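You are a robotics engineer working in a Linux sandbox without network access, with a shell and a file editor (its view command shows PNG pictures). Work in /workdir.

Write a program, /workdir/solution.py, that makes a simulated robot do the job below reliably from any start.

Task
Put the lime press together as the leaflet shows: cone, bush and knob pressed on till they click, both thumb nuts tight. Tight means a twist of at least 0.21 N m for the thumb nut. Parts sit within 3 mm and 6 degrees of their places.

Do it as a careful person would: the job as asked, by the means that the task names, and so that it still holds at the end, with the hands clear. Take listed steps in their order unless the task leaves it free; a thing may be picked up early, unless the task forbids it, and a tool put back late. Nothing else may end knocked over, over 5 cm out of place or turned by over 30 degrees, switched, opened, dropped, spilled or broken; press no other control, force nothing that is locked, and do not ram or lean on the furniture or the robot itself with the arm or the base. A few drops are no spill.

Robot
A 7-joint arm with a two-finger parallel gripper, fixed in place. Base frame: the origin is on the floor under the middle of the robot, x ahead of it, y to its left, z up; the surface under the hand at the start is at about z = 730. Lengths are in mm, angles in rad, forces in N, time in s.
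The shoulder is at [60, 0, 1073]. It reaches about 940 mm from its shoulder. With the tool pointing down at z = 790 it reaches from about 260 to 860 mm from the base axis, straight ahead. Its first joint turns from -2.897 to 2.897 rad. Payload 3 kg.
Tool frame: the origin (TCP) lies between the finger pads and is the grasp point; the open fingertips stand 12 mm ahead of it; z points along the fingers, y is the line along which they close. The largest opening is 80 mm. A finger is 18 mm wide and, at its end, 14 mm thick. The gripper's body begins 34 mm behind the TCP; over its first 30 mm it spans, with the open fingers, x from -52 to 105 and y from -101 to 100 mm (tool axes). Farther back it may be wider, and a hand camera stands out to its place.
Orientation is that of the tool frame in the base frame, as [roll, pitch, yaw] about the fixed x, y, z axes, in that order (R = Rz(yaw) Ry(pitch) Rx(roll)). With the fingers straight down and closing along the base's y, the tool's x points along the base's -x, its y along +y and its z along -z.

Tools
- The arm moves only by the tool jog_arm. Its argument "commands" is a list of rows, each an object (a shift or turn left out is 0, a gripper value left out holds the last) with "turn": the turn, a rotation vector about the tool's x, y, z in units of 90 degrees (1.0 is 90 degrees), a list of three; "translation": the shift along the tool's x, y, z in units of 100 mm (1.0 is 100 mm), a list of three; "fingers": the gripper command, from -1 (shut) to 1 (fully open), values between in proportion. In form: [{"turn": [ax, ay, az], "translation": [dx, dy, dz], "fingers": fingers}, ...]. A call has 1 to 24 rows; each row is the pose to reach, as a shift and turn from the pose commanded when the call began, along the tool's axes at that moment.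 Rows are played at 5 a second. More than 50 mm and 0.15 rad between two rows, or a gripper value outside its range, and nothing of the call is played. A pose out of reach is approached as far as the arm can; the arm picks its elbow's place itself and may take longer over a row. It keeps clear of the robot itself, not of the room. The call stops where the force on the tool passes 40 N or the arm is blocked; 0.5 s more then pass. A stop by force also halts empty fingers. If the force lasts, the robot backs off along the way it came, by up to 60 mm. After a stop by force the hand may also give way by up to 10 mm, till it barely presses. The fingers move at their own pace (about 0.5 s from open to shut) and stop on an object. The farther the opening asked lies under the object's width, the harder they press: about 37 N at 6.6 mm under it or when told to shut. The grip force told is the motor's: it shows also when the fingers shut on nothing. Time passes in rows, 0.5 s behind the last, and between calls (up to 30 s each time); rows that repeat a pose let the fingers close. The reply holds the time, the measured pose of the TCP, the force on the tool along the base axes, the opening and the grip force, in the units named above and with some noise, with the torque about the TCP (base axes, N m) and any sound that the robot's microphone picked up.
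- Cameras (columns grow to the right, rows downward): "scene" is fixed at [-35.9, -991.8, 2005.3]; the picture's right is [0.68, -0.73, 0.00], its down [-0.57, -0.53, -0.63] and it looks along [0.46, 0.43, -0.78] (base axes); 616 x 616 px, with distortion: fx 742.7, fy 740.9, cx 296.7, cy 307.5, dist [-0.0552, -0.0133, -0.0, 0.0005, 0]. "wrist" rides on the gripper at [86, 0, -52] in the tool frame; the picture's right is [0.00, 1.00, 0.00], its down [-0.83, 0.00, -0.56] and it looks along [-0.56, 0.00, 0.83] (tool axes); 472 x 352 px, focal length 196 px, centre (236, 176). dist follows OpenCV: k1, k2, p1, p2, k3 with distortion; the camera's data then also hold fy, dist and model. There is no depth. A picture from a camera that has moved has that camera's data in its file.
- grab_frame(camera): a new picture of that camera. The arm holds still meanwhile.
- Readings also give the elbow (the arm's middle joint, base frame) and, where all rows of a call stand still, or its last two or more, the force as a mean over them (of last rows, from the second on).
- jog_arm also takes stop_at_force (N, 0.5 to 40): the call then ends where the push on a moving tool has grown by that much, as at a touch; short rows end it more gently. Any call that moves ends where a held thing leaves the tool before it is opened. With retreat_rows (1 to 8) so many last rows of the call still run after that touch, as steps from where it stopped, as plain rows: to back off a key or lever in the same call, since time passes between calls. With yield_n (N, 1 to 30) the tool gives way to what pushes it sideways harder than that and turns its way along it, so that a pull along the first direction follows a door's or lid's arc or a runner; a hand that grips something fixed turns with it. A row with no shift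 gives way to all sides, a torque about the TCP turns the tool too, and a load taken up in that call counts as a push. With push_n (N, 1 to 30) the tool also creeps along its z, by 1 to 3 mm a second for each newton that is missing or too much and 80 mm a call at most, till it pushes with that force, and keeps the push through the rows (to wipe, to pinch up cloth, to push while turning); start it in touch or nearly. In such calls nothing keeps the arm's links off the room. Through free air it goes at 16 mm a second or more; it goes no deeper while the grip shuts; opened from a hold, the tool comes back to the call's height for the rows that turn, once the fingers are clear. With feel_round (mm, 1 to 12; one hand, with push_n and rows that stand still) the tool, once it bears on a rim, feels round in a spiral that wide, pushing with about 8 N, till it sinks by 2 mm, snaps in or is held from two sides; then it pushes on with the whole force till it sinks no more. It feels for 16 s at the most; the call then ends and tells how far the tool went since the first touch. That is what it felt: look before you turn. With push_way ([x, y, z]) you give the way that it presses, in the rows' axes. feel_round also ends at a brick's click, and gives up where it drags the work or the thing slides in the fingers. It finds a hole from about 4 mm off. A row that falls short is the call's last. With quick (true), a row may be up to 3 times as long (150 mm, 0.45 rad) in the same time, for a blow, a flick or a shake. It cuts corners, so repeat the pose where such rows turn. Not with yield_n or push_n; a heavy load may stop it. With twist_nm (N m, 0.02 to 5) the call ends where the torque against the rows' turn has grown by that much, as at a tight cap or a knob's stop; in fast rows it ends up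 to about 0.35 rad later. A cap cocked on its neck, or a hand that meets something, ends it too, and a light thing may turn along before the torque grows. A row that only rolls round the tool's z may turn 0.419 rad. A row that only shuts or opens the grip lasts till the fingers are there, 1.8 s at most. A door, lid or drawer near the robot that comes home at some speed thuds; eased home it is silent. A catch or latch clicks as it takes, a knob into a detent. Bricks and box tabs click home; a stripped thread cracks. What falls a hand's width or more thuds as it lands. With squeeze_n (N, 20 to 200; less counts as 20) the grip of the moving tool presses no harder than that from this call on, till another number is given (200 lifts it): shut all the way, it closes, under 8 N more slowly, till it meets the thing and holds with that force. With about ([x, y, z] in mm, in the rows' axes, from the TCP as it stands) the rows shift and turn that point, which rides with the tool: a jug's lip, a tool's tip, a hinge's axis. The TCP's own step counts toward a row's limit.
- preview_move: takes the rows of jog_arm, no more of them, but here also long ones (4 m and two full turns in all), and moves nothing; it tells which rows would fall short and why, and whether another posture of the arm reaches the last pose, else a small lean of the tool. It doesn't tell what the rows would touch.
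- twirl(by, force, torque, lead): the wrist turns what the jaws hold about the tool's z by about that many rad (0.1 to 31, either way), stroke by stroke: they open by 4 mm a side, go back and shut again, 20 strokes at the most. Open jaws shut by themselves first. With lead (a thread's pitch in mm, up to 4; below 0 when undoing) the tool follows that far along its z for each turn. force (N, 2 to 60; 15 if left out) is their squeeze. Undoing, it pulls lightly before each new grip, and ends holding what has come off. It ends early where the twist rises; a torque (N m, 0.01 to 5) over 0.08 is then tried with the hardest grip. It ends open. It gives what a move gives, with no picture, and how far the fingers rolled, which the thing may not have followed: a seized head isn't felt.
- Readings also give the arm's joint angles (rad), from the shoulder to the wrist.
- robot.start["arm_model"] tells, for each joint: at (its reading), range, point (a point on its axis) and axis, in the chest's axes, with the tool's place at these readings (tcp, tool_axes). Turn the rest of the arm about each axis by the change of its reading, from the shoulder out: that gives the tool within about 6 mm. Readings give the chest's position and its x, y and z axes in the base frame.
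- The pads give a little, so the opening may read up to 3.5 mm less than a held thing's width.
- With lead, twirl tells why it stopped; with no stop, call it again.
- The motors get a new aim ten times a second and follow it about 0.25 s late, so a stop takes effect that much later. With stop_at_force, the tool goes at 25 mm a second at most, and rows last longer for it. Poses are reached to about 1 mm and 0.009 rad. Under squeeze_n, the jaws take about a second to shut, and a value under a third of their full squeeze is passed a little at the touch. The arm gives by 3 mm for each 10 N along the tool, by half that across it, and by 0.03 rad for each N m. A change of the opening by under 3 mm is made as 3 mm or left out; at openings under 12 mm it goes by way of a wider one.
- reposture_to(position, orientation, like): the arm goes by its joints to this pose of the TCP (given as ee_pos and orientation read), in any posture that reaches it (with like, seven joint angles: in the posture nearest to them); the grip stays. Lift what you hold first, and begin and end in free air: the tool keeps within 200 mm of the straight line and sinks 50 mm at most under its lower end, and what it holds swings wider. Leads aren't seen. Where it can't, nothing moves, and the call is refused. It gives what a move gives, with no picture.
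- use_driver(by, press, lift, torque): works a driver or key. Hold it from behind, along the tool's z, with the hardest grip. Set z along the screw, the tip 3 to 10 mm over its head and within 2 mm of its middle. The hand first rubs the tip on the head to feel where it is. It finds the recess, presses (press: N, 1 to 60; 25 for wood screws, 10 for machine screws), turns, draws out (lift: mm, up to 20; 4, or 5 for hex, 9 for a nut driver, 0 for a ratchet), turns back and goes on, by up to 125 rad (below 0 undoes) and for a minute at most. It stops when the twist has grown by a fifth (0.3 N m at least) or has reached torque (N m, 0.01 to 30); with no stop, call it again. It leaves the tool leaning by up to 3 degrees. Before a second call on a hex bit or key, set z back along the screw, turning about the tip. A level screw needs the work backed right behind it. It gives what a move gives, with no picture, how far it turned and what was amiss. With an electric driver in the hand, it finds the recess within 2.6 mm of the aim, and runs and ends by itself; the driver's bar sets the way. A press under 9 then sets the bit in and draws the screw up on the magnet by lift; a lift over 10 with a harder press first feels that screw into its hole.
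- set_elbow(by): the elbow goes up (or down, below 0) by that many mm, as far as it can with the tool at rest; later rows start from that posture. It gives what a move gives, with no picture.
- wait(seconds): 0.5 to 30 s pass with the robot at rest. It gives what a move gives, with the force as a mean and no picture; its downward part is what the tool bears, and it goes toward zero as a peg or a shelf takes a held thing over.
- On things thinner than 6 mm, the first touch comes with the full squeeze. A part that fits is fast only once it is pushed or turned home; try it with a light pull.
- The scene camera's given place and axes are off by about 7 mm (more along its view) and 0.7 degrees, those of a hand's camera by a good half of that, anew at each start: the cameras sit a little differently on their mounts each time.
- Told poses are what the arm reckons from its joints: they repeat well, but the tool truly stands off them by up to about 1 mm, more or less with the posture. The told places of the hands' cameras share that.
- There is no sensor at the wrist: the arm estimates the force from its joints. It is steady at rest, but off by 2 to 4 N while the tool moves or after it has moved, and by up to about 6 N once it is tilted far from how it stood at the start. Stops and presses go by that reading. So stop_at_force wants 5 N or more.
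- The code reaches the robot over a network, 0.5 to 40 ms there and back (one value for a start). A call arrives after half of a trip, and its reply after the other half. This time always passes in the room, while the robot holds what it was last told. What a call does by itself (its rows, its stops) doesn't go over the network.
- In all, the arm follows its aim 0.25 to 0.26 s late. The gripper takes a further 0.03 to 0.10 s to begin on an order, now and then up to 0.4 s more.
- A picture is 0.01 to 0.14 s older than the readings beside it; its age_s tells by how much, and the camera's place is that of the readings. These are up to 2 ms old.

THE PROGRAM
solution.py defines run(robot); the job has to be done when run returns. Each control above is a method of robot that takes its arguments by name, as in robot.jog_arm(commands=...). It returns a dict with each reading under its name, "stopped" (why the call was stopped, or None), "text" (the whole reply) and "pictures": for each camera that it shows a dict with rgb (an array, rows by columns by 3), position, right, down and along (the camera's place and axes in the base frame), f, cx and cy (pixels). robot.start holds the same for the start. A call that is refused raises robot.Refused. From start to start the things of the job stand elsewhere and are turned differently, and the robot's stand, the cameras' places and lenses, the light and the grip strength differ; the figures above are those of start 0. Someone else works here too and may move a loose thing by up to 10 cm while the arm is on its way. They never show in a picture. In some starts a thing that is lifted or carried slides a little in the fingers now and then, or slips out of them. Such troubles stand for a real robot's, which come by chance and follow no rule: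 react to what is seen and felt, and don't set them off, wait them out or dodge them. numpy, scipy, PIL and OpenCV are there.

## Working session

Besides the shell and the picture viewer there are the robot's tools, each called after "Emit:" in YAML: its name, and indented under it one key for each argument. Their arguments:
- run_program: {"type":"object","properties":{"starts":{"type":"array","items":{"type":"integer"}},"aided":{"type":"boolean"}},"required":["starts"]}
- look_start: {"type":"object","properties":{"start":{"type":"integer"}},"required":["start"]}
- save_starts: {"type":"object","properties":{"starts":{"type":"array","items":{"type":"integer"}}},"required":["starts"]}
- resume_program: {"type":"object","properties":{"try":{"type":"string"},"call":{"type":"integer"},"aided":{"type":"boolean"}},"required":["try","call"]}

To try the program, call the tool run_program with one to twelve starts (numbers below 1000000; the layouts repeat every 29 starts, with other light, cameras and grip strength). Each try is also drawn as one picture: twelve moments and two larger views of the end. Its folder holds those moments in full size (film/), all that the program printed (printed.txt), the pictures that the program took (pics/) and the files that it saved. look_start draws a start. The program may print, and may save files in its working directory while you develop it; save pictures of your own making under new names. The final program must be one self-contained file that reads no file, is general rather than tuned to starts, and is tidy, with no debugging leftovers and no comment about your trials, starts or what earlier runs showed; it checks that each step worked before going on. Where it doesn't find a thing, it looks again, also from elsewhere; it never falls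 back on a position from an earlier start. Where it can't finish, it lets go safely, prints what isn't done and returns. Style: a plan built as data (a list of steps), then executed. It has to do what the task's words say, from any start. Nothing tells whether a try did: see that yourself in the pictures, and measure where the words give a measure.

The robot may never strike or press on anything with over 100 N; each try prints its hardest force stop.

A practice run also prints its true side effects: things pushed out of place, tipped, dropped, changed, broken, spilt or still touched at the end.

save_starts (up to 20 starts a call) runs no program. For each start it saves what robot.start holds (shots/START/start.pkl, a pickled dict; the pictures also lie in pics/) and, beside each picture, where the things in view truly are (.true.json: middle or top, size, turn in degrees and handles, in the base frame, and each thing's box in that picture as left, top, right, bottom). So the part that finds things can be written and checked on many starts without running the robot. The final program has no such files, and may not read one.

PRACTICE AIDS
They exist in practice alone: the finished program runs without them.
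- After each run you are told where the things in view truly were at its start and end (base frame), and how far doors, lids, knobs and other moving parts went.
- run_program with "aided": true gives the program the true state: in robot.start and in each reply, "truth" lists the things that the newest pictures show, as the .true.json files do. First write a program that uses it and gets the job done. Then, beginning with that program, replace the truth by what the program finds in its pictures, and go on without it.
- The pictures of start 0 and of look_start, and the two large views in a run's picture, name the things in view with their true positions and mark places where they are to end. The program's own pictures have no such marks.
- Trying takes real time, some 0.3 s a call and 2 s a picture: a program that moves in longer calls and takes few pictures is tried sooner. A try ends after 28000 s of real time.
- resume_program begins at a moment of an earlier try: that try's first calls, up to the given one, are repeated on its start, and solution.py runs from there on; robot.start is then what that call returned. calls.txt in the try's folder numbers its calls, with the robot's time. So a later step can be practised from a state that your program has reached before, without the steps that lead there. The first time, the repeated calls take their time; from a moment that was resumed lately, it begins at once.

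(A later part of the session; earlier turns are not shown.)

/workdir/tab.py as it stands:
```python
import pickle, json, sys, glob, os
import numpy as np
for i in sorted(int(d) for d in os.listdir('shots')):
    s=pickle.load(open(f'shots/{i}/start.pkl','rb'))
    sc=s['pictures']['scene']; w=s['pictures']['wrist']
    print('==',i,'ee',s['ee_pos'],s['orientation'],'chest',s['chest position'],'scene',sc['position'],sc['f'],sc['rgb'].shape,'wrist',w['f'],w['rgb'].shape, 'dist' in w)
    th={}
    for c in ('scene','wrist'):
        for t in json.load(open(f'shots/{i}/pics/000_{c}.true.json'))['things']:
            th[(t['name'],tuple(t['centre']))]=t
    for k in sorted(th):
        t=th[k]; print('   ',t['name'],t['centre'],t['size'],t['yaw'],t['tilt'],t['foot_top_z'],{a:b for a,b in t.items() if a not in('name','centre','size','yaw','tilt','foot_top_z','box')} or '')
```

```bash
cd /workdir; python3 tab.py | sed -n '/== 20 /,$p'; mkdir -p v; cat > sheet.py <<'E'
import pickle, numpy as np, cv2, sys
def br(im):
    im=im.astype(np.float32); g=np.percentile(im,99.0)
    return np.clip((im/g)**0.8*255,0,255).astype(np.uint8)
for k,rg in enumerate([range(0,6),range(6,12),range(12,18),range(18,24),range(24,29)]):
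    ims=[]
    for i in rg:
        s=pickle.load(open(f'shots/{i}/start.pkl','rb'))
        im=br(s['pictures']['scene']['rgb'])[:,:,::-1].copy()
        cv2.putText(im,str(i),(10,30),0,1,(0,255,255),2)
        ims.append(im)
    while len(ims)<6: ims.append(ims[0]*0)
    cv2.imwrite(f'v/sheet{k}.png',np.vstack([np.hstack(ims[:3]),np.hstack(ims[3:])]))
E
python3 sheet.py
```

```text
== 20 ee [116.1, 452.7, 1082.5] [3.142, 0.0, -3.14] chest [-0.0, -0.0, 1072.9] scene [ 798.6 -610.7 1579.6] 489.7 (616, 616, 3) wrist 196.3 (352, 472, 3) False
    cross bar [843.0, 362.0, 748.0] [170.0, 32.0, 12.0] -45.0 0 [742.0, 754.0] 
    guide bush [797.0, 250.0, 752.0] [28.0, 28.0, 21.0] 13.0 0 [742.0, 763.0] 
    pip sieve [534.0, 385.0, 754.0] [58.0, 58.0, 24.0] -110.0 0 [742.0, 766.0] 
    plunger [462.0, 693.0, 804.0] [49.0, 49.0, 125.0] -30.0 0 [742.0, 867.0] 
    push knob [680.0, 227.0, 757.0] [38.0, 38.0, 31.0] -125.0 0 [742.0, 773.0] 
    ribbed cone [302.0, 668.0, 760.0] [36.0, 36.0, 36.0] 49.0 0 [742.0, 778.0] 
    steel juice cup [403.0, 796.0, 772.0] [58.0, 58.0, 60.0] 173.0 0 [742.0, 802.0] 
    thumb nut [771.0, 310.0, 750.0] [30.0, 30.0, 17.0] 143.0 0 [742.0, 759.0] 
    thumb nut [819.0, 184.0, 750.0] [30.0, 30.0, 17.0] -20.0 0 [742.0, 759.0] 
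== 21 ee [412.0, 177.0, 1028.6] [3.142, 0.0, -3.141] chest [-0.0, -0.1, 1073.1] scene [-174.8 -888.4 1182.6] 485.0 (616, 616, 3) wrist 196.3 (352, 472, 3) False
    cross bar [703.0, -349.0, 748.0] [170.0, 32.0, 12.0] -173.0 0 [742.0, 754.0] 
    guide bush [633.0, -184.0, 752.0] [28.0, 28.0, 21.0] 163.0 0 [742.0, 763.0] 
    pip sieve [568.0, 345.0, 754.0] [58.0, 58.0, 24.0] 67.0 0 [742.0, 766.0] 
    plunger [659.0, 183.0, 804.0] [49.0, 49.0, 125.0] -7.0 0 [742.0, 867.0] 
    press stand [682.0, 50.0, 829.0] [170.0, 110.0, 175.0] -90.0 0 [742.0, 917.0] 
    push knob [590.0, -86.0, 757.0] [38.0, 38.0, 31.0] 113.0 0 [742.0, 773.0] 
    ribbed cone [518.0, 40.0, 760.0] [36.0, 36.0, 36.0] -136.0 0 [742.0, 778.0] 
    steel juice cup [654.0, 349.0, 772.0] [58.0, 58.0, 60.0] -90.0 0 [742.0, 802.0] 
    thumb nut [522.0, -266.0, 750.0] [30.0, 30.0, 17.0] -37.0 0 [742.0, 759.0] 
    thumb nut [786.0, -256.0, 750.0] [30.0, 30.0, 17.0] 102.0 0 [742.0, 759.0] 
    white board [662.0, 50.0, 742.0] [860.0, 360.0, 24.0] -90.0 0 [730.0, 754.0] 
== 22 ee [411.4, 332.7, 1067.2] [3.139, 0.002, 3.141] chest [-0.1, -0.0, 1073.2] scene [ -136.  -1007.9  1230.1] 471.0 (616, 616, 3) wrist 196.3 (352, 472, 3) False
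    cross bar [716.0, -396.0, 748.0] [170.0, 32.0, 12.0] 156.0 0 [742.0, 754.0] 
    guide bush [624.0, -243.0, 752.0] [28.0, 28.0, 21.0] -113.0 0 [742.0, 763.0] 
    pip sieve [553.0, 34.0, 754.0] [58.0, 58.0, 24.0] 97.0 0 [742.0, 766.0] 
    plunger [769.0, 286.0, 804.0] [49.0, 49.0, 125.0] -109.0 0 [742.0, 867.0] 
    push knob [546.0, -311.0, 757.0] [38.0, 38.0, 31.0] 1.0 0 [742.0, 773.0] 
    ribbed cone [573.0, 194.0, 760.0] [36.0, 36.0, 36.0] -77.0 0 [742.0, 778.0] 
    steel juice cup [761.0, 116.0, 772.0] [58.0, 58.0, 60.0] -171.0 0 [742.0, 802.0] 
    thumb nut [566.0, -48.0, 750.0] [30.0, 30.0, 17.0] 41.0 0 [742.0, 759.0] 
    thumb nut [801.0, -225.0, 750.0] [30.0, 30.0, 17.0] -169.0 0 [742.0, 759.0] 
== 23 ee [379.3, 68.9, 1088.4] [-3.141, -0.002, 3.141] chest [0.1, 0.1, 1073.1] scene [ 645.5 -823.5 1169.9] 498.8 (616, 616, 3) wrist 196.3 (352, 472, 3) False
    cross bar [684.0, 352.0, 748.0] [170.0, 32.0, 12.0] -177.0 0 [742.0, 754.0] 
    guide bush [642.0, 188.0, 752.0] [28.0, 28.0, 21.0] 10.0 0 [742.0, 763.0] 
    pip sieve [271.0, 639.0, 754.0] [58.0, 58.0, 24.0] -79.0 0 [742.0, 766.0] 
    plunger [336.0, 712.0, 804.0] [49.0, 49.0, 125.0] -24.0 0 [742.0, 867.0] 
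    push knob [411.0, 225.0, 745.0] [38.0, 38.0, 31.0] 112.0 180 [730.0, 761.0] 
    ribbed cone [399.0, 454.0, 760.0] [36.0, 36.0, 36.0] -42.0 0 [742.0, 778.0] 
    steel juice cup [363.0, 826.0, 772.0] [58.0, 58.0, 60.0] -128.0 0 [742.0, 802.0] 
    thumb nut [433.0, 359.0, 750.0] [30.0, 30.0, 17.0] -68.0 0 [742.0, 759.0] 
    thumb nut [754.0, 263.0, 750.0] [30.0, 30.0, 17.0] -52.0 0 [742.0, 759.0] 
== 24 ee [496.3, 35.5, 1051.8] [-3.141, 0.0, -3.142] chest [0.0, 0.0, 1073.2] scene [  34.6 -917.1 1561.1] 471.9 (616, 616, 3) wrist 196.3 (352, 472, 3) False
    cross bar [657.0, -202.0, 748.0] [170.0, 32.0, 12.0] 180.0 0 [742.0, 754.0] 
    guide bush [550.0, -315.0, 752.0] [28.0, 28.0, 21.0] -176.0 0 [742.0, 763.0] 
    pip sieve [532.0, 146.0, 754.0] [58.0, 58.0, 24.0] 127.0 0 [742.0, 766.0] 
    plunger [683.0, 313.0, 804.0] [49.0, 49.0, 125.0] -26.0 0 [742.0, 867.0] 
    press stand [682.0, -50.0, 829.0] [170.0, 110.0, 175.0] -90.0 0 [742.0, 917.0] 
    push knob [556.0, -404.0, 757.0] [38.0, 38.0, 31.0] -10.0 0 [742.0, 773.0] 
    ribbed cone [554.0, 305.0, 760.0] [36.0, 36.0, 36.0] 169.0 0 [742.0, 778.0] 
    steel juice cup [798.0, 125.0, 772.0] [58.0, 58.0, 60.0] -46.0 0 [742.0, 802.0] 
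    thumb nut [569.0, -463.0, 750.0] [30.0, 30.0, 17.0] -179.0 0 [742.0, 759.0] 
    thumb nut [680.0, -316.0, 750.0] [30.0, 30.0, 17.0] 52.0 0 [742.0, 759.0] 
    white board [662.0, -50.0, 742.0] [860.0, 360.0, 24.0] -90.0 0 [730.0, 754.0] 
== 25 ee [442.4, -214.6, 1044.7] [3.14, 0.0, 3.142] chest [-0.0, -0.0, 1073.1] scene [ -93.5 -916.2 1449.2] 462.1 (616, 616, 3) wrist 196.3 (352, 472, 3) False
    cross bar [768.0, -376.0, 748.0] [170.0, 32.0, 12.0] -156.0 0 [742.0, 754.0] 
    guide bush [513.0, -176.0, 744.0] [28.0, 28.0, 21.0] 87.0 90 [726.0, 761.0] 
    pip sieve [562.0, 88.0, 754.0] [58.0, 58.0, 24.0] -29.0 0 [742.0, 766.0] 
    plunger [786.0, 151.0, 804.0] [49.0, 49.0, 125.0] 71.0 0 [742.0, 867.0] 
    press stand [732.0, -50.0, 829.0] [170.0, 110.0, 175.0] -90.0 0 [742.0, 917.0] 
    push knob [574.0, -384.0, 757.0] [38.0, 38.0, 31.0] -15.0 0 [742.0, 773.0] 
    ribbed cone [661.0, 332.0, 760.0] [36.0, 36.0, 36.0] 79.0 0 [742.0, 778.0] 
    steel juice cup [765.0, 327.0, 772.0] [58.0, 58.0, 60.0] 156.0 0 [742.0, 802.0] 
    thumb nut [520.0, -91.0, 742.0] [30.0, 30.0, 17.0] -95.0 36 [723.0, 760.0] 
    thumb nut [849.0, -195.0, 750.0] [30.0, 30.0, 17.0] 67.0 0 [742.0, 759.0] 
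    white board [712.0, -50.0, 742.0] [860.0, 360.0, 24.0] -90.0 0 [730.0, 754.0] 
== 26 ee [458.2, -121.9, 1034.2] [-3.141, 0.0, -3.141] chest [0.0, -0.2, 1072.9] scene [ -57.3 -959.2 1355.7] 469.3 (616, 616, 3) wrist 196.3 (352, 472, 3) False
    cross bar [702.0, -286.0, 748.0] [170.0, 32.0, 12.0] 41.0 0 [742.0, 754.0] 
    guide bush [565.0, -208.0, 752.0] [28.0, 28.0, 21.0] -146.0 0 [742.0, 763.0] 
    pip sieve [537.0, 25.0, 754.0] [58.0, 58.0, 24.0] -164.0 0 [742.0, 766.0] 
    plunger [804.0, 281.0, 804.0] [49.0, 49.0, 125.0] -33.0 0 [742.0, 867.0] 
    press stand [682.0, 0.0, 829.0] [170.0, 110.0, 175.0] -90.0 0 [742.0, 917.0] 
    push knob [538.0, -93.0, 757.0] [38.0, 38.0, 31.0] -144.0 0 [742.0, 773.0] 
    ribbed cone [564.0, 347.0, 760.0] [36.0, 36.0, 36.0] -79.0 0 [742.0, 778.0] 
    steel juice cup [704.0, 211.0, 772.0] [58.0, 58.0, 60.0] 16.0 0 [742.0, 802.0] 
    thumb nut [616.0, 154.0, 750.0] [30.0, 30.0, 17.0] -27.0 0 [742.0, 759.0] 
    thumb nut [816.0, -176.0, 750.0] [30.0, 30.0, 17.0] 52.0 0 [742.0, 759.0] 
    white board [662.0, 0.0, 742.0] [860.0, 360.0, 24.0] -90.0 0 [730.0, 754.0] 
== 27 ee [266.7, -357.9, 1078.5] [-3.141, 0.002, 3.14] chest [0.0, 0.1, 1073.1] scene [  52.3 -647.7 1454.5] 362.2 (616, 616, 3) wrist 196.3 (352, 472, 3) False
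    cross bar [264.0, -767.0, 748.0] [170.0, 32.0, 12.0] -50.0 0 [742.0, 754.0] 
    guide bush [63.0, -701.0, 752.0] [28.0, 28.0, 21.0] 96.0 0 [742.0, 763.0] 
    pip sieve [523.0, -374.0, 754.0] [58.0, 58.0, 24.0] -102.0 0 [742.0, 766.0] 
    plunger [708.0, -373.0, 804.0] [49.0, 49.0, 125.0] -89.0 0 [742.0, 867.0] 
    press stand [412.0, -553.0, 829.0] [170.0, 110.0, 175.0] -135.0 0 [742.0, 917.0] 
    push knob [95.0, -757.0, 757.0] [38.0, 38.0, 31.0] -173.0 0 [742.0, 773.0] 
    ribbed cone [605.0, -245.0, 760.0] [36.0, 36.0, 36.0] 74.0 0 [742.0, 778.0] 
    steel juice cup [605.0, -519.0, 772.0] [58.0, 58.0, 60.0] -108.0 0 [742.0, 802.0] 
    thumb nut [115.0, -652.0, 750.0] [30.0, 30.0, 17.0] -77.0 0 [742.0, 759.0] 
    thumb nut [288.0, -661.0, 750.0] [30.0, 30.0, 17.0] 122.0 0 [742.0, 759.0] 
    white board [397.0, -539.0, 742.0] [860.0, 360.0, 24.0] -135.0 0 [730.0, 754.0] 
== 28 ee [485.5, -127.0, 1065.0] [-3.141, 0.0, -3.141] chest [-0.2, -0.0, 1072.9] scene [  59.5 -850.1 1572.6] 493.1 (616, 616, 3) wrist 196.3 (352, 472, 3) False
    cross bar [776.0, -181.0, 748.0] [170.0, 32.0, 12.0] -45.0 0 [742.0, 754.0] 
    guide bush [639.0, -173.0, 752.0] [28.0, 28.0, 21.0] -90.0 0 [742.0, 763.0] 
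    pip sieve [561.0, -19.0, 754.0] [58.0, 58.0, 24.0] -153.0 0 [742.0, 766.0] 
    plunger [854.0, 384.0, 804.0] [49.0, 49.0, 125.0] -39.0 0 [742.0, 867.0] 
    press stand [732.0, 50.0, 829.0] [170.0, 110.0, 175.0] -90.0 0 [742.0, 917.0] 
    push knob [676.0, -350.0, 757.0] [38.0, 38.0, 31.0] 67.0 0 [742.0, 773.0] 
    ribbed cone [539.0, 217.0, 760.0] [36.0, 36.0, 36.0] 103.0 0 [742.0, 778.0] 
    steel juice cup [822.0, 217.0, 772.0] [58.0, 58.0, 60.0] 126.0 0 [742.0, 802.0] 
    thumb nut [685.0, 197.0, 750.0] [30.0, 30.0, 17.0] -87.0 0 [742.0, 759.0] 
    thumb nut [775.0, -68.0, 750.0] [30.0, 30.0, 17.0] -67.0 0 [742.0, 759.0] 
    white board [712.0, 50.0, 742.0] [860.0, 360.0, 24.0] -90.0 0 [730.0, 754.0] 
```

View /workdir/v/sheet0.png

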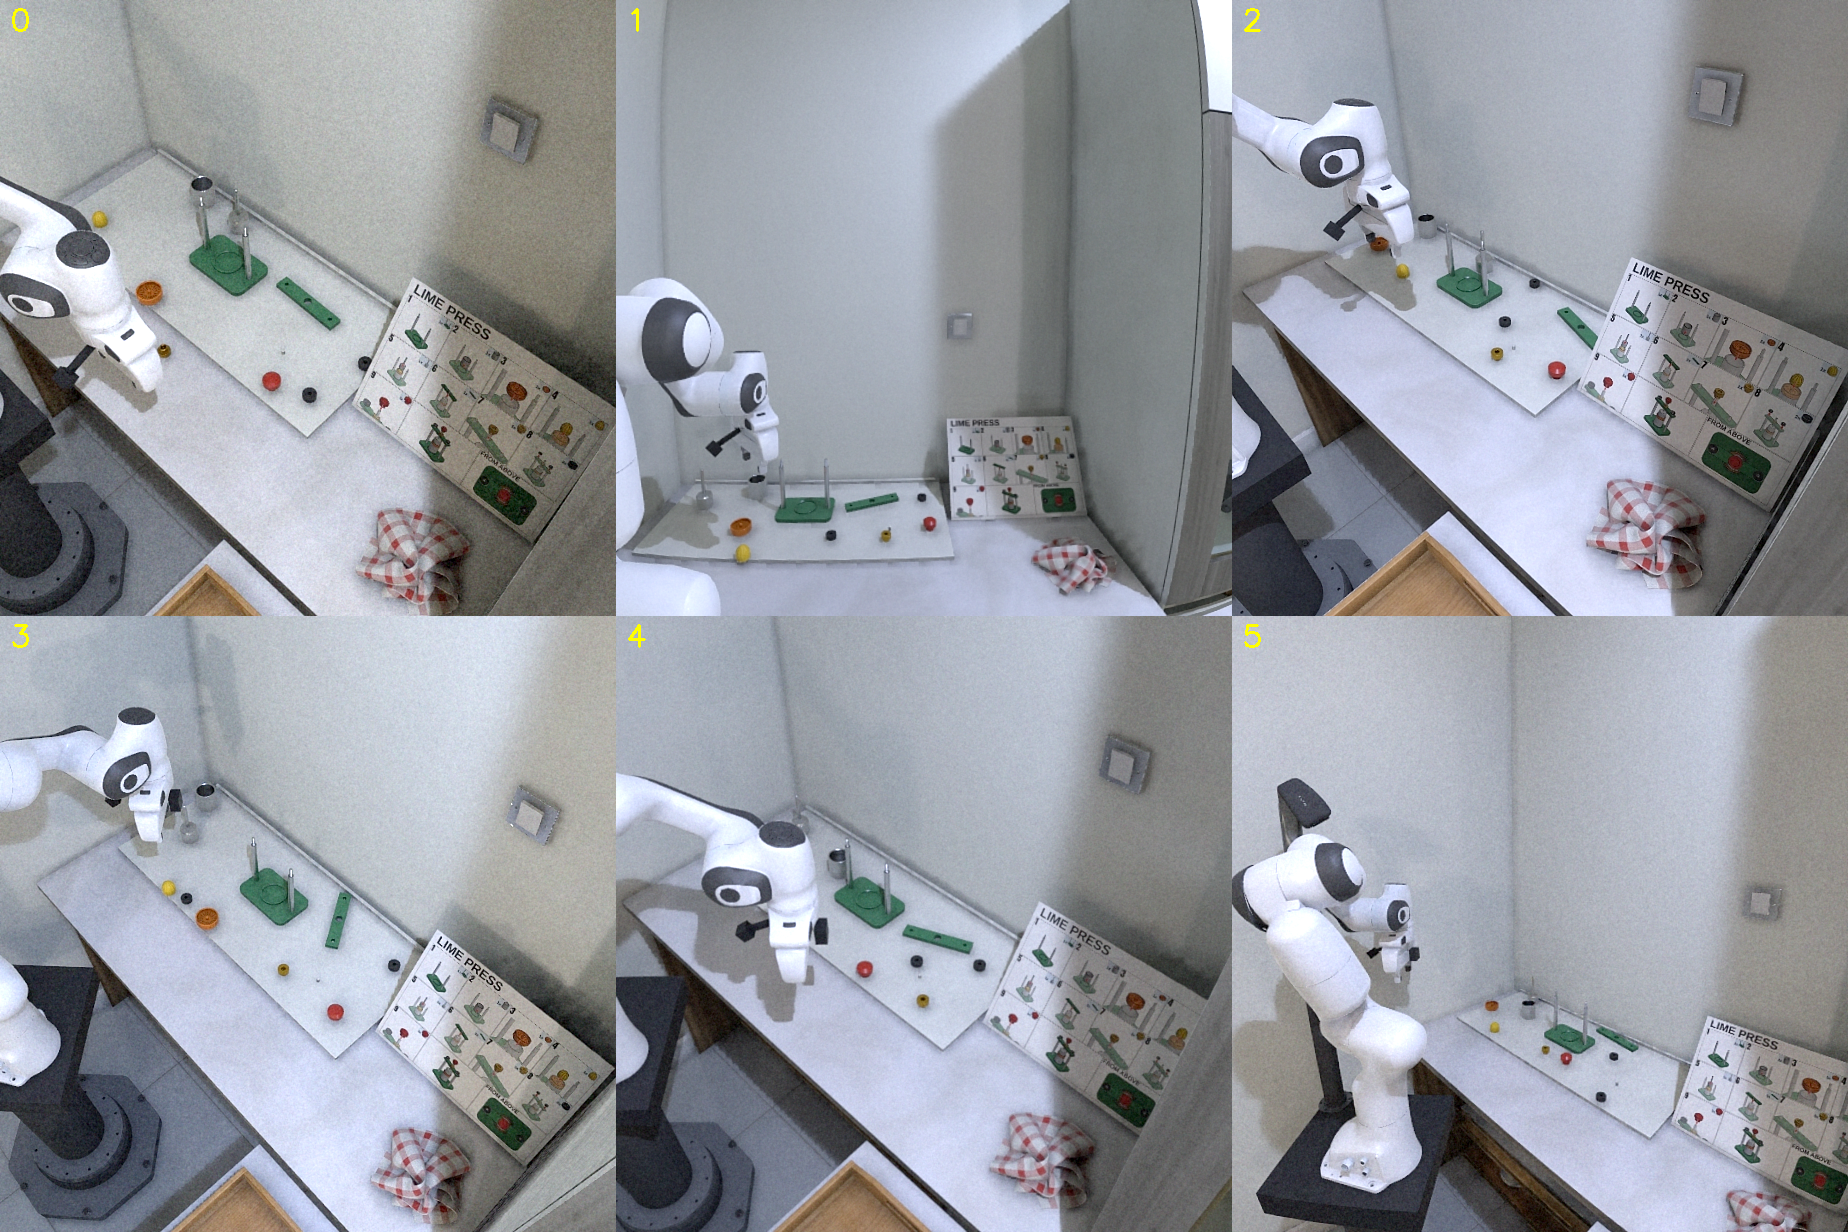

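```bash
cd /workdir; cat > crop.py <<'E'
import sys, cv2, numpy as np
def br(im):
    im=im.astype(np.float32); g=np.percentile(im,99.0)
    return np.clip((im/g)**0.8*255,0,255).astype(np.uint8)
f,x0,y0,x1,y1,s,out=sys.argv[1],*map(int,sys.argv[2:7]),sys.argv[7]
im=cv2.imread(f)[y0:y1,x0:x1]
cv2.imwrite(out,cv2.resize(br(im),None,fx=s,fy=s,interpolation=cv2.INTER_CUBIC))
E
python3 crop.py shots/2/pics/000_scene.png 340 250 616 520 5 v/a.png
```

```text
(no output)
```

View /workdir/v/a.png

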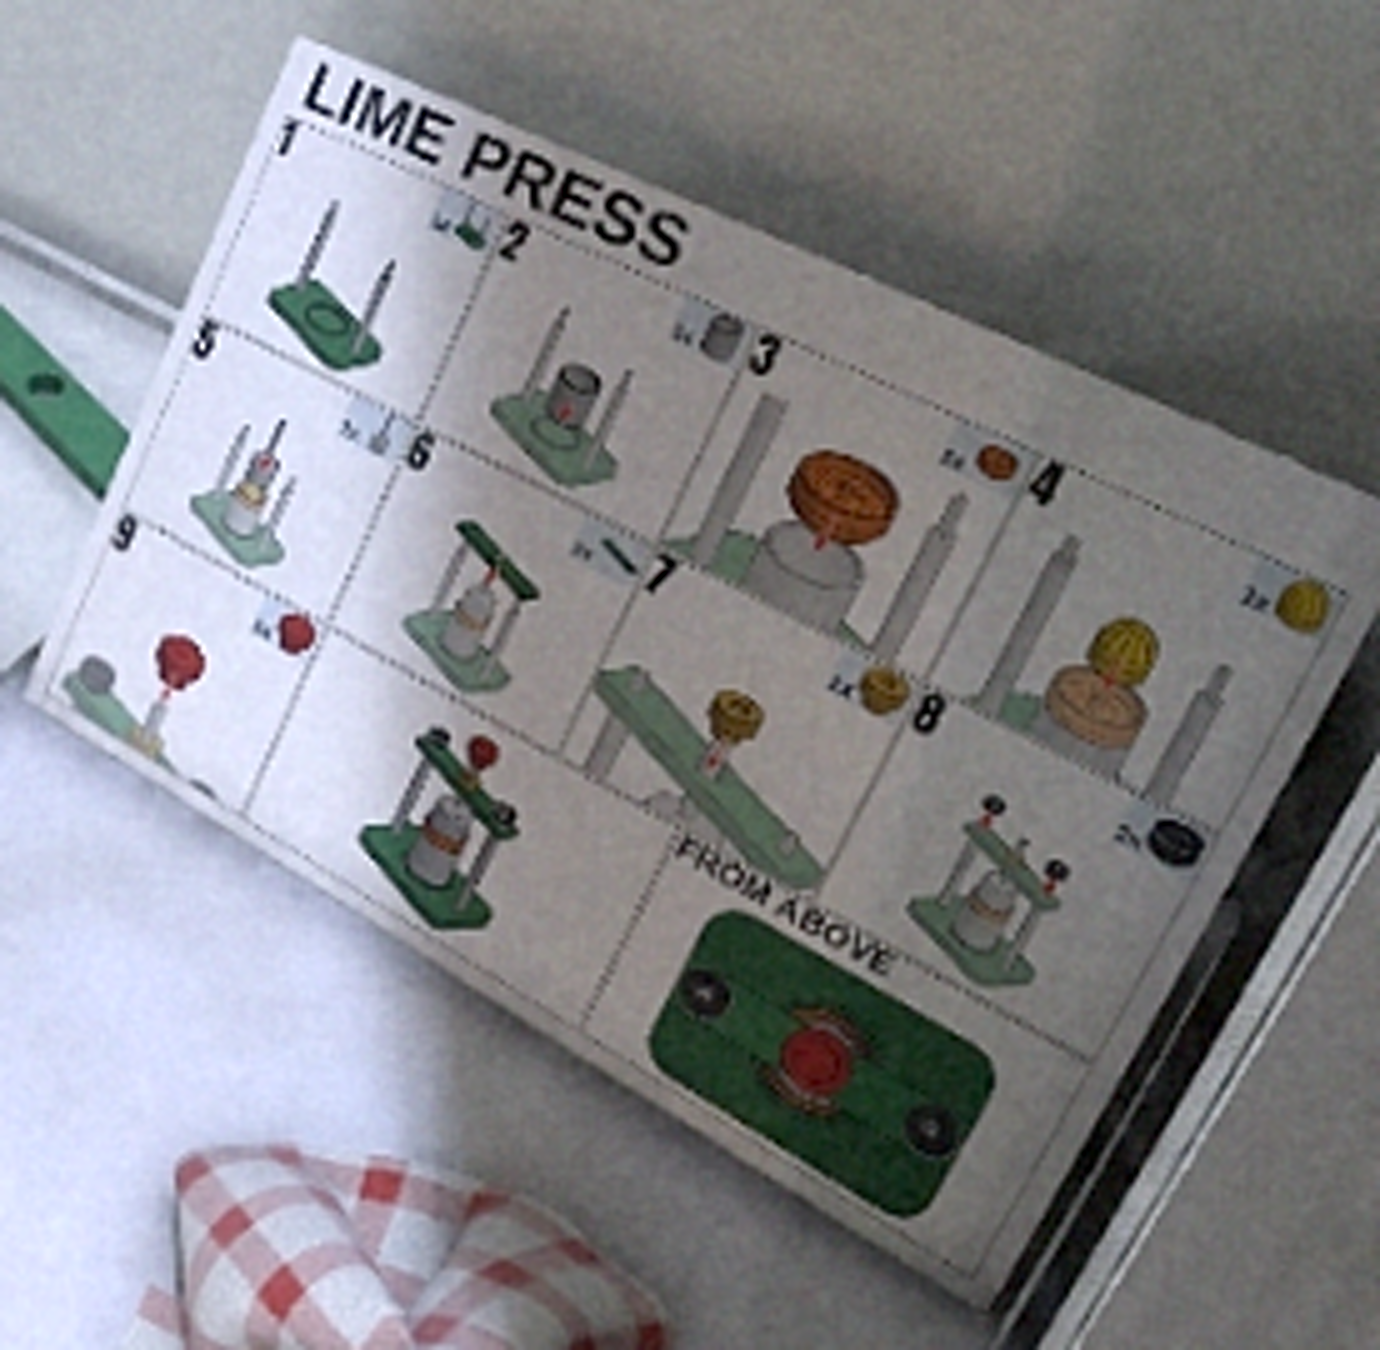

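View /workdir/v/sheet4.png

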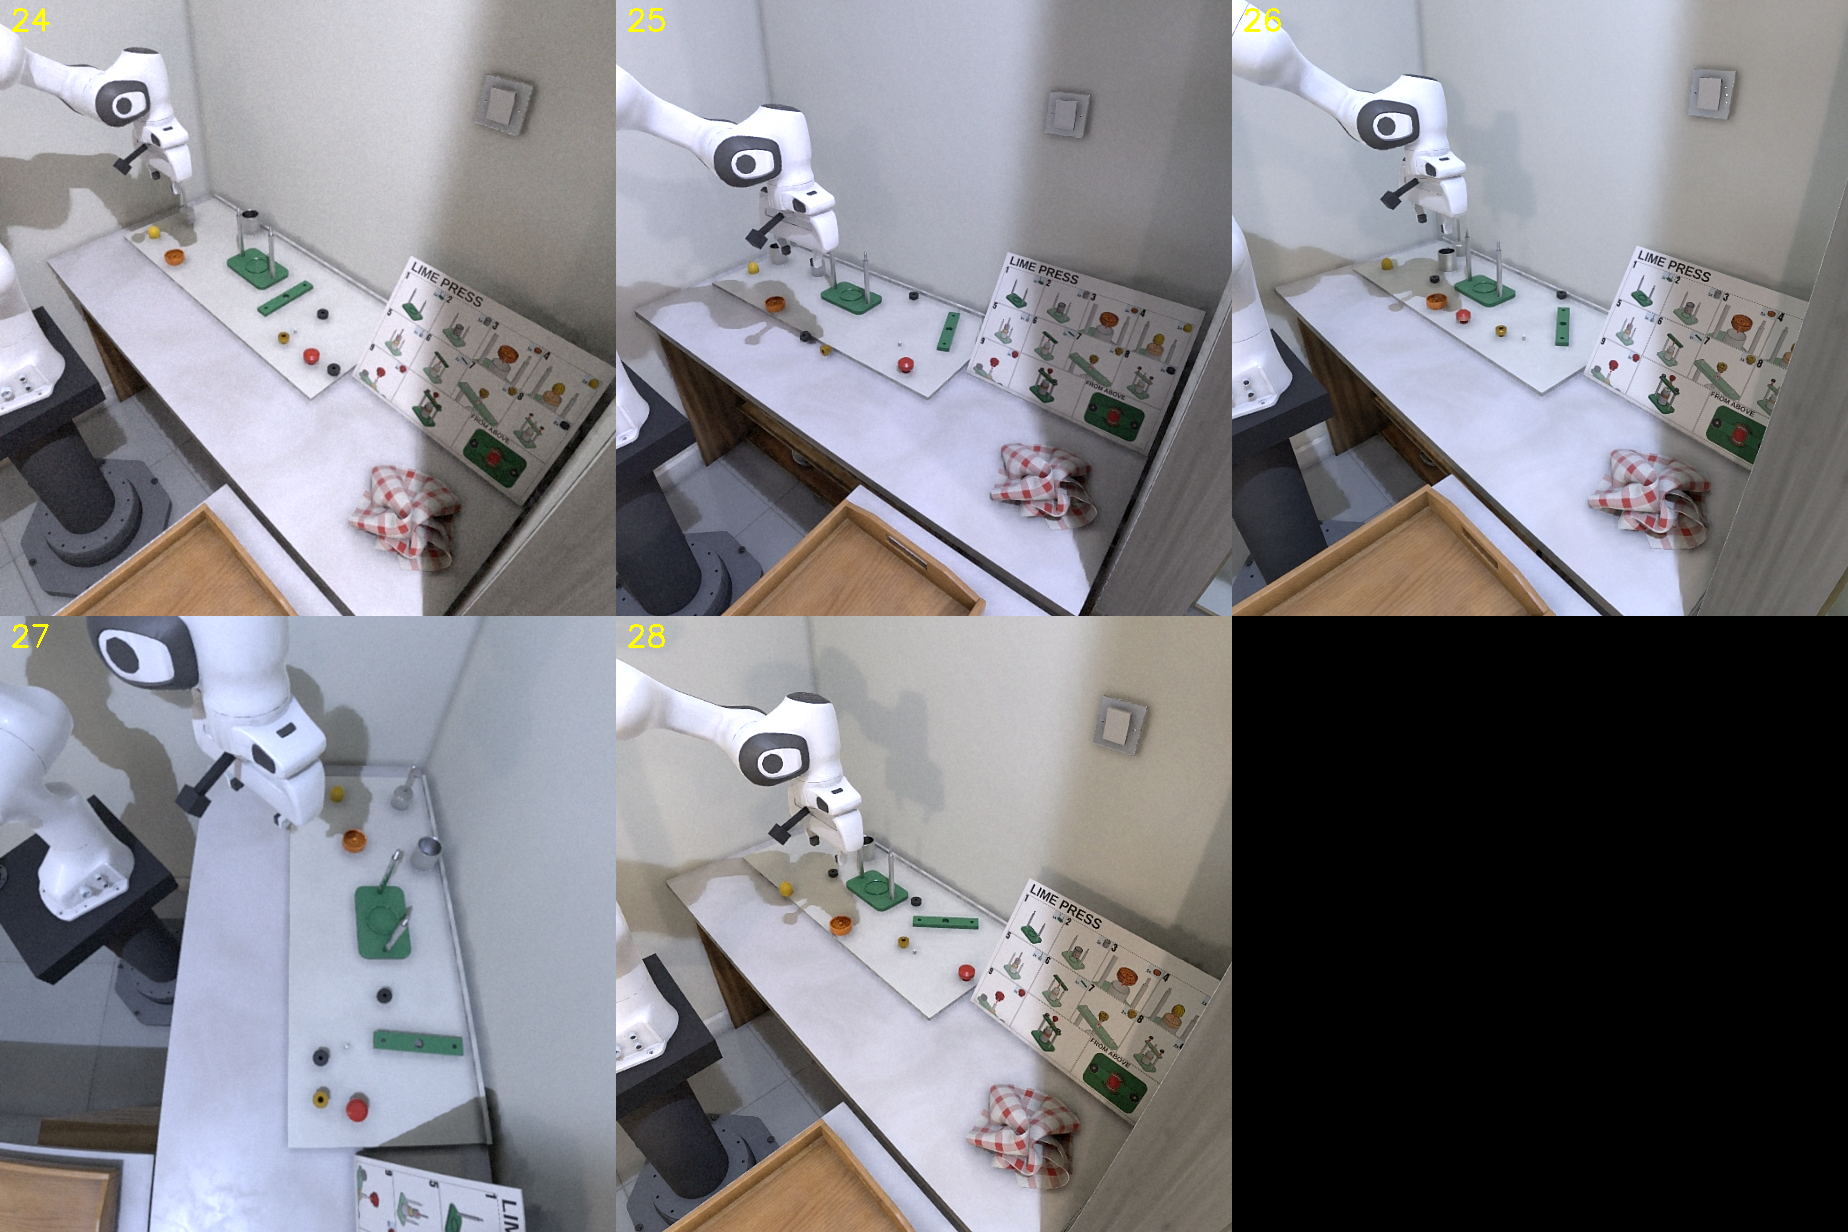

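```bash
cd /workdir; mkdir -p dev; cat > dev/base0.py <<'E'
import numpy as np, cv2, json, pickle
from scipy.spatial.transform import Rotation as Rot

def Rz(a): return Rot.from_euler('z',a).as_matrix()
DOWN=np.diag([-1.,1.,-1.])
def down(yaw=0., lean=0.):
    return Rz(yaw)@DOWN@Rot.from_euler('y',lean).as_matrix()

class Arm:
    def __init__(s,robot):
        s.r=robot; s.last=robot.start; s.g=1.0
    @property
    def p(s): return np.array(s.last['ee_pos'],float)
    @property
    def R(s): return Rot.from_euler('xyz',s.last['orientation']).as_matrix()
    def rows(s,p,R,step=45.,astep=0.14,g=None):
        d=s.R.T@(np.array(p,float)-s.p); w=Rot.from_matrix(s.R.T@R).as_rotvec()
        n=max(1,int(np.ceil(max(np.linalg.norm(d)/step,np.linalg.norm(w)/astep))))
        return [dict(translation=list(d*(i+1)/n/100),turn=list(w*(i+1)/n/(np.pi/2)),**({} if g is None else {'fingers':g})) for i in range(n)]
    def go(s,p,R=None,step=45.,g=None,**kw):
        R=s.R if R is None else R
        for _ in range(4):
            rows=s.rows(p,R,step,g=g)
            s.last=s.r.jog_arm(commands=rows[:24],**kw)
            if len(rows)<=24 or s.last['stopped']: break
        return s.last
    def look(s,c='wrist'):
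        r=s.r.grab_frame(camera=c); return r
E
cat > dev/e1.py <<'E'
def run(robot):
    a=Arm(robot)
    T={}
    for t in robot.start['truth'] if isinstance(robot.start['truth'],list) else []:
        T.setdefault(t['name'],[]).append(t)
    print(robot.start['truth'])
    r=a.go([500,0,1030],down()); print(r['text']); print(r.keys(), r['pictures'].keys())
    r=a.look(); print(r['text']); print(r.keys())
    # leaflet
    for p,yaw,lean in (([560,-480,1000],-0.6,-0.35),([620,-560,960],-0.6,-0.35),([600,-660,960],-0.4,-0.35)):
        r=a.go(p,down(yaw,lean)); print(r['ee_pos'],r['orientation'],r['stopped'])
        a.look()
    a.go([500,-200,1030],down())
    for name,dz,dx in (('press stand',130,-30),('cross bar',60,0),('guide bush',30,-15),('push knob',35,-15),('thumb nut',30,-15),('pip sieve',35,-20),('ribbed cone',40,-20),('steel juice cup',70,-20),('plunger',90,-40)):
        c=np.array(T[name][0]['centre'])
        a.go([c[0]+dx,c[1],1000],down(),step=45)
        r=a.go([c[0]+dx,c[1],c[2]+dz],down()); print(name,r['ee_pos'],r['orientation'],r['stopped'])
        a.look()
        a.go([c[0]+dx,c[1],1000],down())
E
cat dev/base0.py dev/e1.py > solution.py
```

```text
(no output)
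```

Emit:
run_program:
  starts: [13]
  aided: true

```text
start 13: the program ran to its end; ended at 55 s after 45 calls; force stops 0; side effects: none; picture: runs/004_start13/film.png
truly, at the start (base frame, mm): steel juice cup middle [698.0, 226.0, 772.0], turned 148.0 degrees; pip sieve middle [488.0, 30.0, 754.0], turned -144.0 degrees; plunger middle [682.0, 360.0, 804.0], turned 157.0 degrees; cross bar middle [723.0, -197.0, 748.0], turned -32.0 degrees; ribbed cone middle [615.0, 254.0, 760.0], turned -25.0 degrees; guide bush middle [544.0, -124.0, 752.0], turned 105.0 degrees; thumb nut middle [620.0, 119.0, 750.0], turned -54.0 degrees; thumb nut middle [704.0, -348.0, 750.0], turned -168.0 degrees; push knob middle [567.0, -315.0, 757.0], turned -115.0 degrees; press stand middle [682.0, 0.0, 829.0], turned -90.0 degrees; white board middle [662.0, 0.0, 742.0], turned -90.0 degrees
truly, at the end (base frame, mm): steel juice cup middle [698.0, 226.0, 772.0], turned 148.0 degrees; pip sieve middle [488.0, 30.0, 754.0], turned -144.0 degrees; plunger middle [682.0, 360.0, 804.0], turned 157.0 degrees; cross bar middle [723.0, -197.0, 748.0], turned -32.0 degrees; ribbed cone middle [615.0, 254.0, 760.0], turned -25.0 degrees; guide bush middle [544.0, -124.0, 752.0], turned 105.0 degrees; thumb nut middle [620.0, 119.0, 750.0], turned -54.0 degrees; thumb nut middle [704.0, -348.0, 750.0], turned -168.0 degrees; push knob middle [567.0, -315.0, 757.0], turned -115.0 degrees; press stand middle [682.0, 0.0, 829.0], turned -90.0 degrees; white board middle [662.0, 0.0, 742.0], turned -90.0 degrees
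0, 12.0], 'yaw': -32.0, 'tilt': 0, 'foot_top_z': [742.0, 754.0]}, {'name': 'ribbed cone', 'centre': [615.0, 254.0, 760.0], 'size': [36.0, 36.0, 36.0], 'yaw': -25.0, 'tilt': 0, 'foot_top_z': [742.0, 778.0]}, {'name': 'guide bush', 'centre': [544.0, -124.0, 752.0], 'size': [28.0, 28.0, 21.0], 'yaw': 105.0, 'tilt': 0, 'foot_top_z': [742.0, 763.0]}, {'name': 'thumb nut', 'centre': [620.0, 119.0, 750.0], 'size': [30.0, 30.0, 17.0], 'yaw': -54.0, 'tilt': 0, 'foot_top_z': [742.0, 759.0]}, {'name': 'thumb nut', 'centre': [704.0, -348.0, 750.0], 'size': [30.0, 30.0, 17.0], 'yaw': -168.0, 'tilt': 0, 'foot_top_z': [742.0, 759.0]}, {'name': 'push knob', 'centre': [567.0, -315.0, 757.0], 'size': [38.0, 38.0, 31.0], 'yaw': -115.0, 'tilt': 0, 'foot_top_z': [742.0, 773.0]}, {'name': 'press stand', 'centre': [682.0, 0.0, 829.0], 'size': [170.0, 110.0, 175.0], 'yaw': -90.0, 'tilt': 0, 'foot_top_z': [742.0, 917.0]}, {'name': 'white board', 'centre': [662.0, 0.0, 742.0], 'size': [860.0, 360.0, 24.0], 'yaw': -90.0, 'tilt': 0, 'foot_top_z': [730.0, 754.0]}]
clock: 1.1
ee_pos: [500.1, -0.3, 1030.7]
orientation: [3.138, -0.002, -3.142]
contact_force: [0.2, 1.0, 2.2]
ft_torque: [-0.3, 0.2, -0.18]
finger_gap: 79.9
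grasp_force: 0.0
joint angles: [0.127, -0.274, -0.126, 2.48, -0.038, 0.935, 0.03]
elbow: [55.2, -11.0, 1399.0]
joints allow a turn about the tool's z of: [2.094, -4.363]
chest position: [0.2, -0.0, 1073.0]
chest axes: [[1.0, 0.0, 0.0], [0.0, 1.0, 0.0], [0.0, 0.0, 1.0]]
dict_keys(['stopped', 'text', 'clock', 'ee_pos', 'orientation', 'contact_force', 'ft_torque', 'finger_gap', 'grasp_force', 'joint angles', 'elbow', "joints allow a turn about the tool's z of", 'chest position', 'chest axes', 'truth', 'pictures']) dict_keys([])
taken
dict_keys(['stopped', 'text', 'taken', 'truth', 'pictures'])
[560.9, -478.8, 1000.8] [3.14, 0.349, 2.543] None
[619.8, -560.9, 961.4] [3.141, 0.356, 2.543] None
[598.8, -660.6, 959.4] [-3.136, 0.346, 2.74] None
press stand [651.5, 0.9, 958.6] [-3.14, 0.002, -3.14] None
cross bar [723.7, -198.0, 808.6] [-3.138, -0.002, 3.136] None
guide bush [527.8, -123.9, 781.2] [3.139, -0.001, 3.138] None
push knob [551.8, -314.4, 791.9] [3.14, 0.004, 3.142] None
thumb nut [605.3, 120.8, 780.3] [3.141, 0.0, -3.142] None
pip sieve [468.0, 29.0, 789.8] [-3.142, -0.002, 3.141] None
ribbed cone [594.8, 253.7, 800.4] [-3.141, 0.0, -3.142] None
steel juice cup [677.0, 225.5, 841.1] [-3.14, 0.003, 3.14] None
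plunger [642.3, 361.0, 893.8] [3.139, -0.003, -3.136] None
```

```bash
cd /workdir; ls runs/004_start13 runs/004_start13/*/; head -20 runs/004_start13/calls.txt; cat > mont.py <<'E'
import sys, cv2, numpy as np, glob
def br(im):
    im=im.astype(np.float32); g=np.percentile(im,99.0)
    return np.clip((im/g)**0.8*255,0,255).astype(np.uint8)
out=sys.argv[1]; s=float(sys.argv[2]); cols=int(sys.argv[3]); fs=sys.argv[4:]
ims=[]
for f in fs:
    im=cv2.resize(br(cv2.imread(f)),None,fx=s,fy=s,interpolation=cv2.INTER_CUBIC if s>=1 else cv2.INTER_AREA)
    cv2.putText(im,f.split('/')[-1][:-4],(5,15),0,0.5,(0,255,255),1); ims.append(im)
H=max(i.shape[0] for i in ims); W=max(i.shape[1] for i in ims)
ims=[cv2.copyMakeBorder(i,0,H-i.shape[0],0,W-i.shape[1],0) for i in ims]
while len(ims)%cols: ims.append(ims[0]*0)
cv2.imwrite(out,np.vstack([np.hstack(ims[i:i+cols]) for i in range(0,len(ims),cols)]))
E
ls runs/004_start13/pics/*wrist.png
```

```text
runs/004_start13:
calls.txt
film
film.png
pics
printed.txt
solution.py

runs/004_start13/film/:
00_0s.png
01_6s.png
02_13s.png
03_18s.png
04_24s.png
05_31s.png
06_31s.png
07_36s.png
08_42s.png
09_48s.png
10_54s.png
11_55s.png

runs/004_start13/pics/:
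000_scene.json
000_scene.png
000_wrist.json
000_wrist.png
002_wrist.json
002_wrist.png
004_wrist.json
004_wrist.png
007_wrist.json
007_wrist.png
009_wrist.json
009_wrist.png
014_wrist.json
014_wrist.png
019_wrist.json
019_wrist.png
024_wrist.json
024_wrist.png
028_wrist.json
028_wrist.png
034_wrist.json
034_wrist.png
038_wrist.json
038_wrist.png
043_wrist.json
043_wrist.png
048_wrist.json
048_wrist.png
053_wrist.json
053_wrist.png
1 1.1 s jog_arm
2 1.1 s grab_frame
3 4.6 s jog_arm
4 4.6 s grab_frame
5 6.5 s jog_arm
6 6.5 s grab_frame
7 7.8 s jog_arm
8 7.8 s grab_frame
9 10.6 s jog_arm
10 13.0 s jog_arm
11 14.5 s jog_arm
12 14.5 s grab_frame
13 15.2 s jog_arm
14 16.7 s jog_arm
15 18.2 s jog_arm
16 18.2 s grab_frame
17 19.7 s jog_arm
18 22.0 s jog_arm
19 24.2 s jog_arm
20 24.2 s grab_frame
runs/004_start13/pics/000_wrist.png
runs/004_start13/pics/002_wrist.png
runs/004_start13/pics/004_wrist.png
runs/004_start13/pics/007_wrist.png
runs/004_start13/pics/009_wrist.png
runs/004_start13/pics/014_wrist.png
runs/004_start13/pics/019_wrist.png
runs/004_start13/pics/024_wrist.png
runs/004_start13/pics/028_wrist.png
runs/004_start13/pics/034_wrist.png
runs/004_start13/pics/038_wrist.png
runs/004_start13/pics/043_wrist.png
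runs/004_start13/pics/048_wrist.png
runs/004_start13/pics/053_wrist.png
```

```bash
cd /workdir; P=runs/004_start13/pics; python3 mont.py v/a.png 2 2 $P/002_wrist.png $P/004_wrist.png $P/007_wrist.png $P/009_wrist.png;  python3 mont.py v/b.png 2 2 $P/014_wrist.png $P/019_wrist.png $P/024_wrist.png $P/028_wrist.png; python3 mont.py v/c.png 1.4 3 $P/034_wrist.png $P/038_wrist.png $P/043_wrist.png $P/048_wrist.png $P/053_wrist.png
```

```text
(no output)
```

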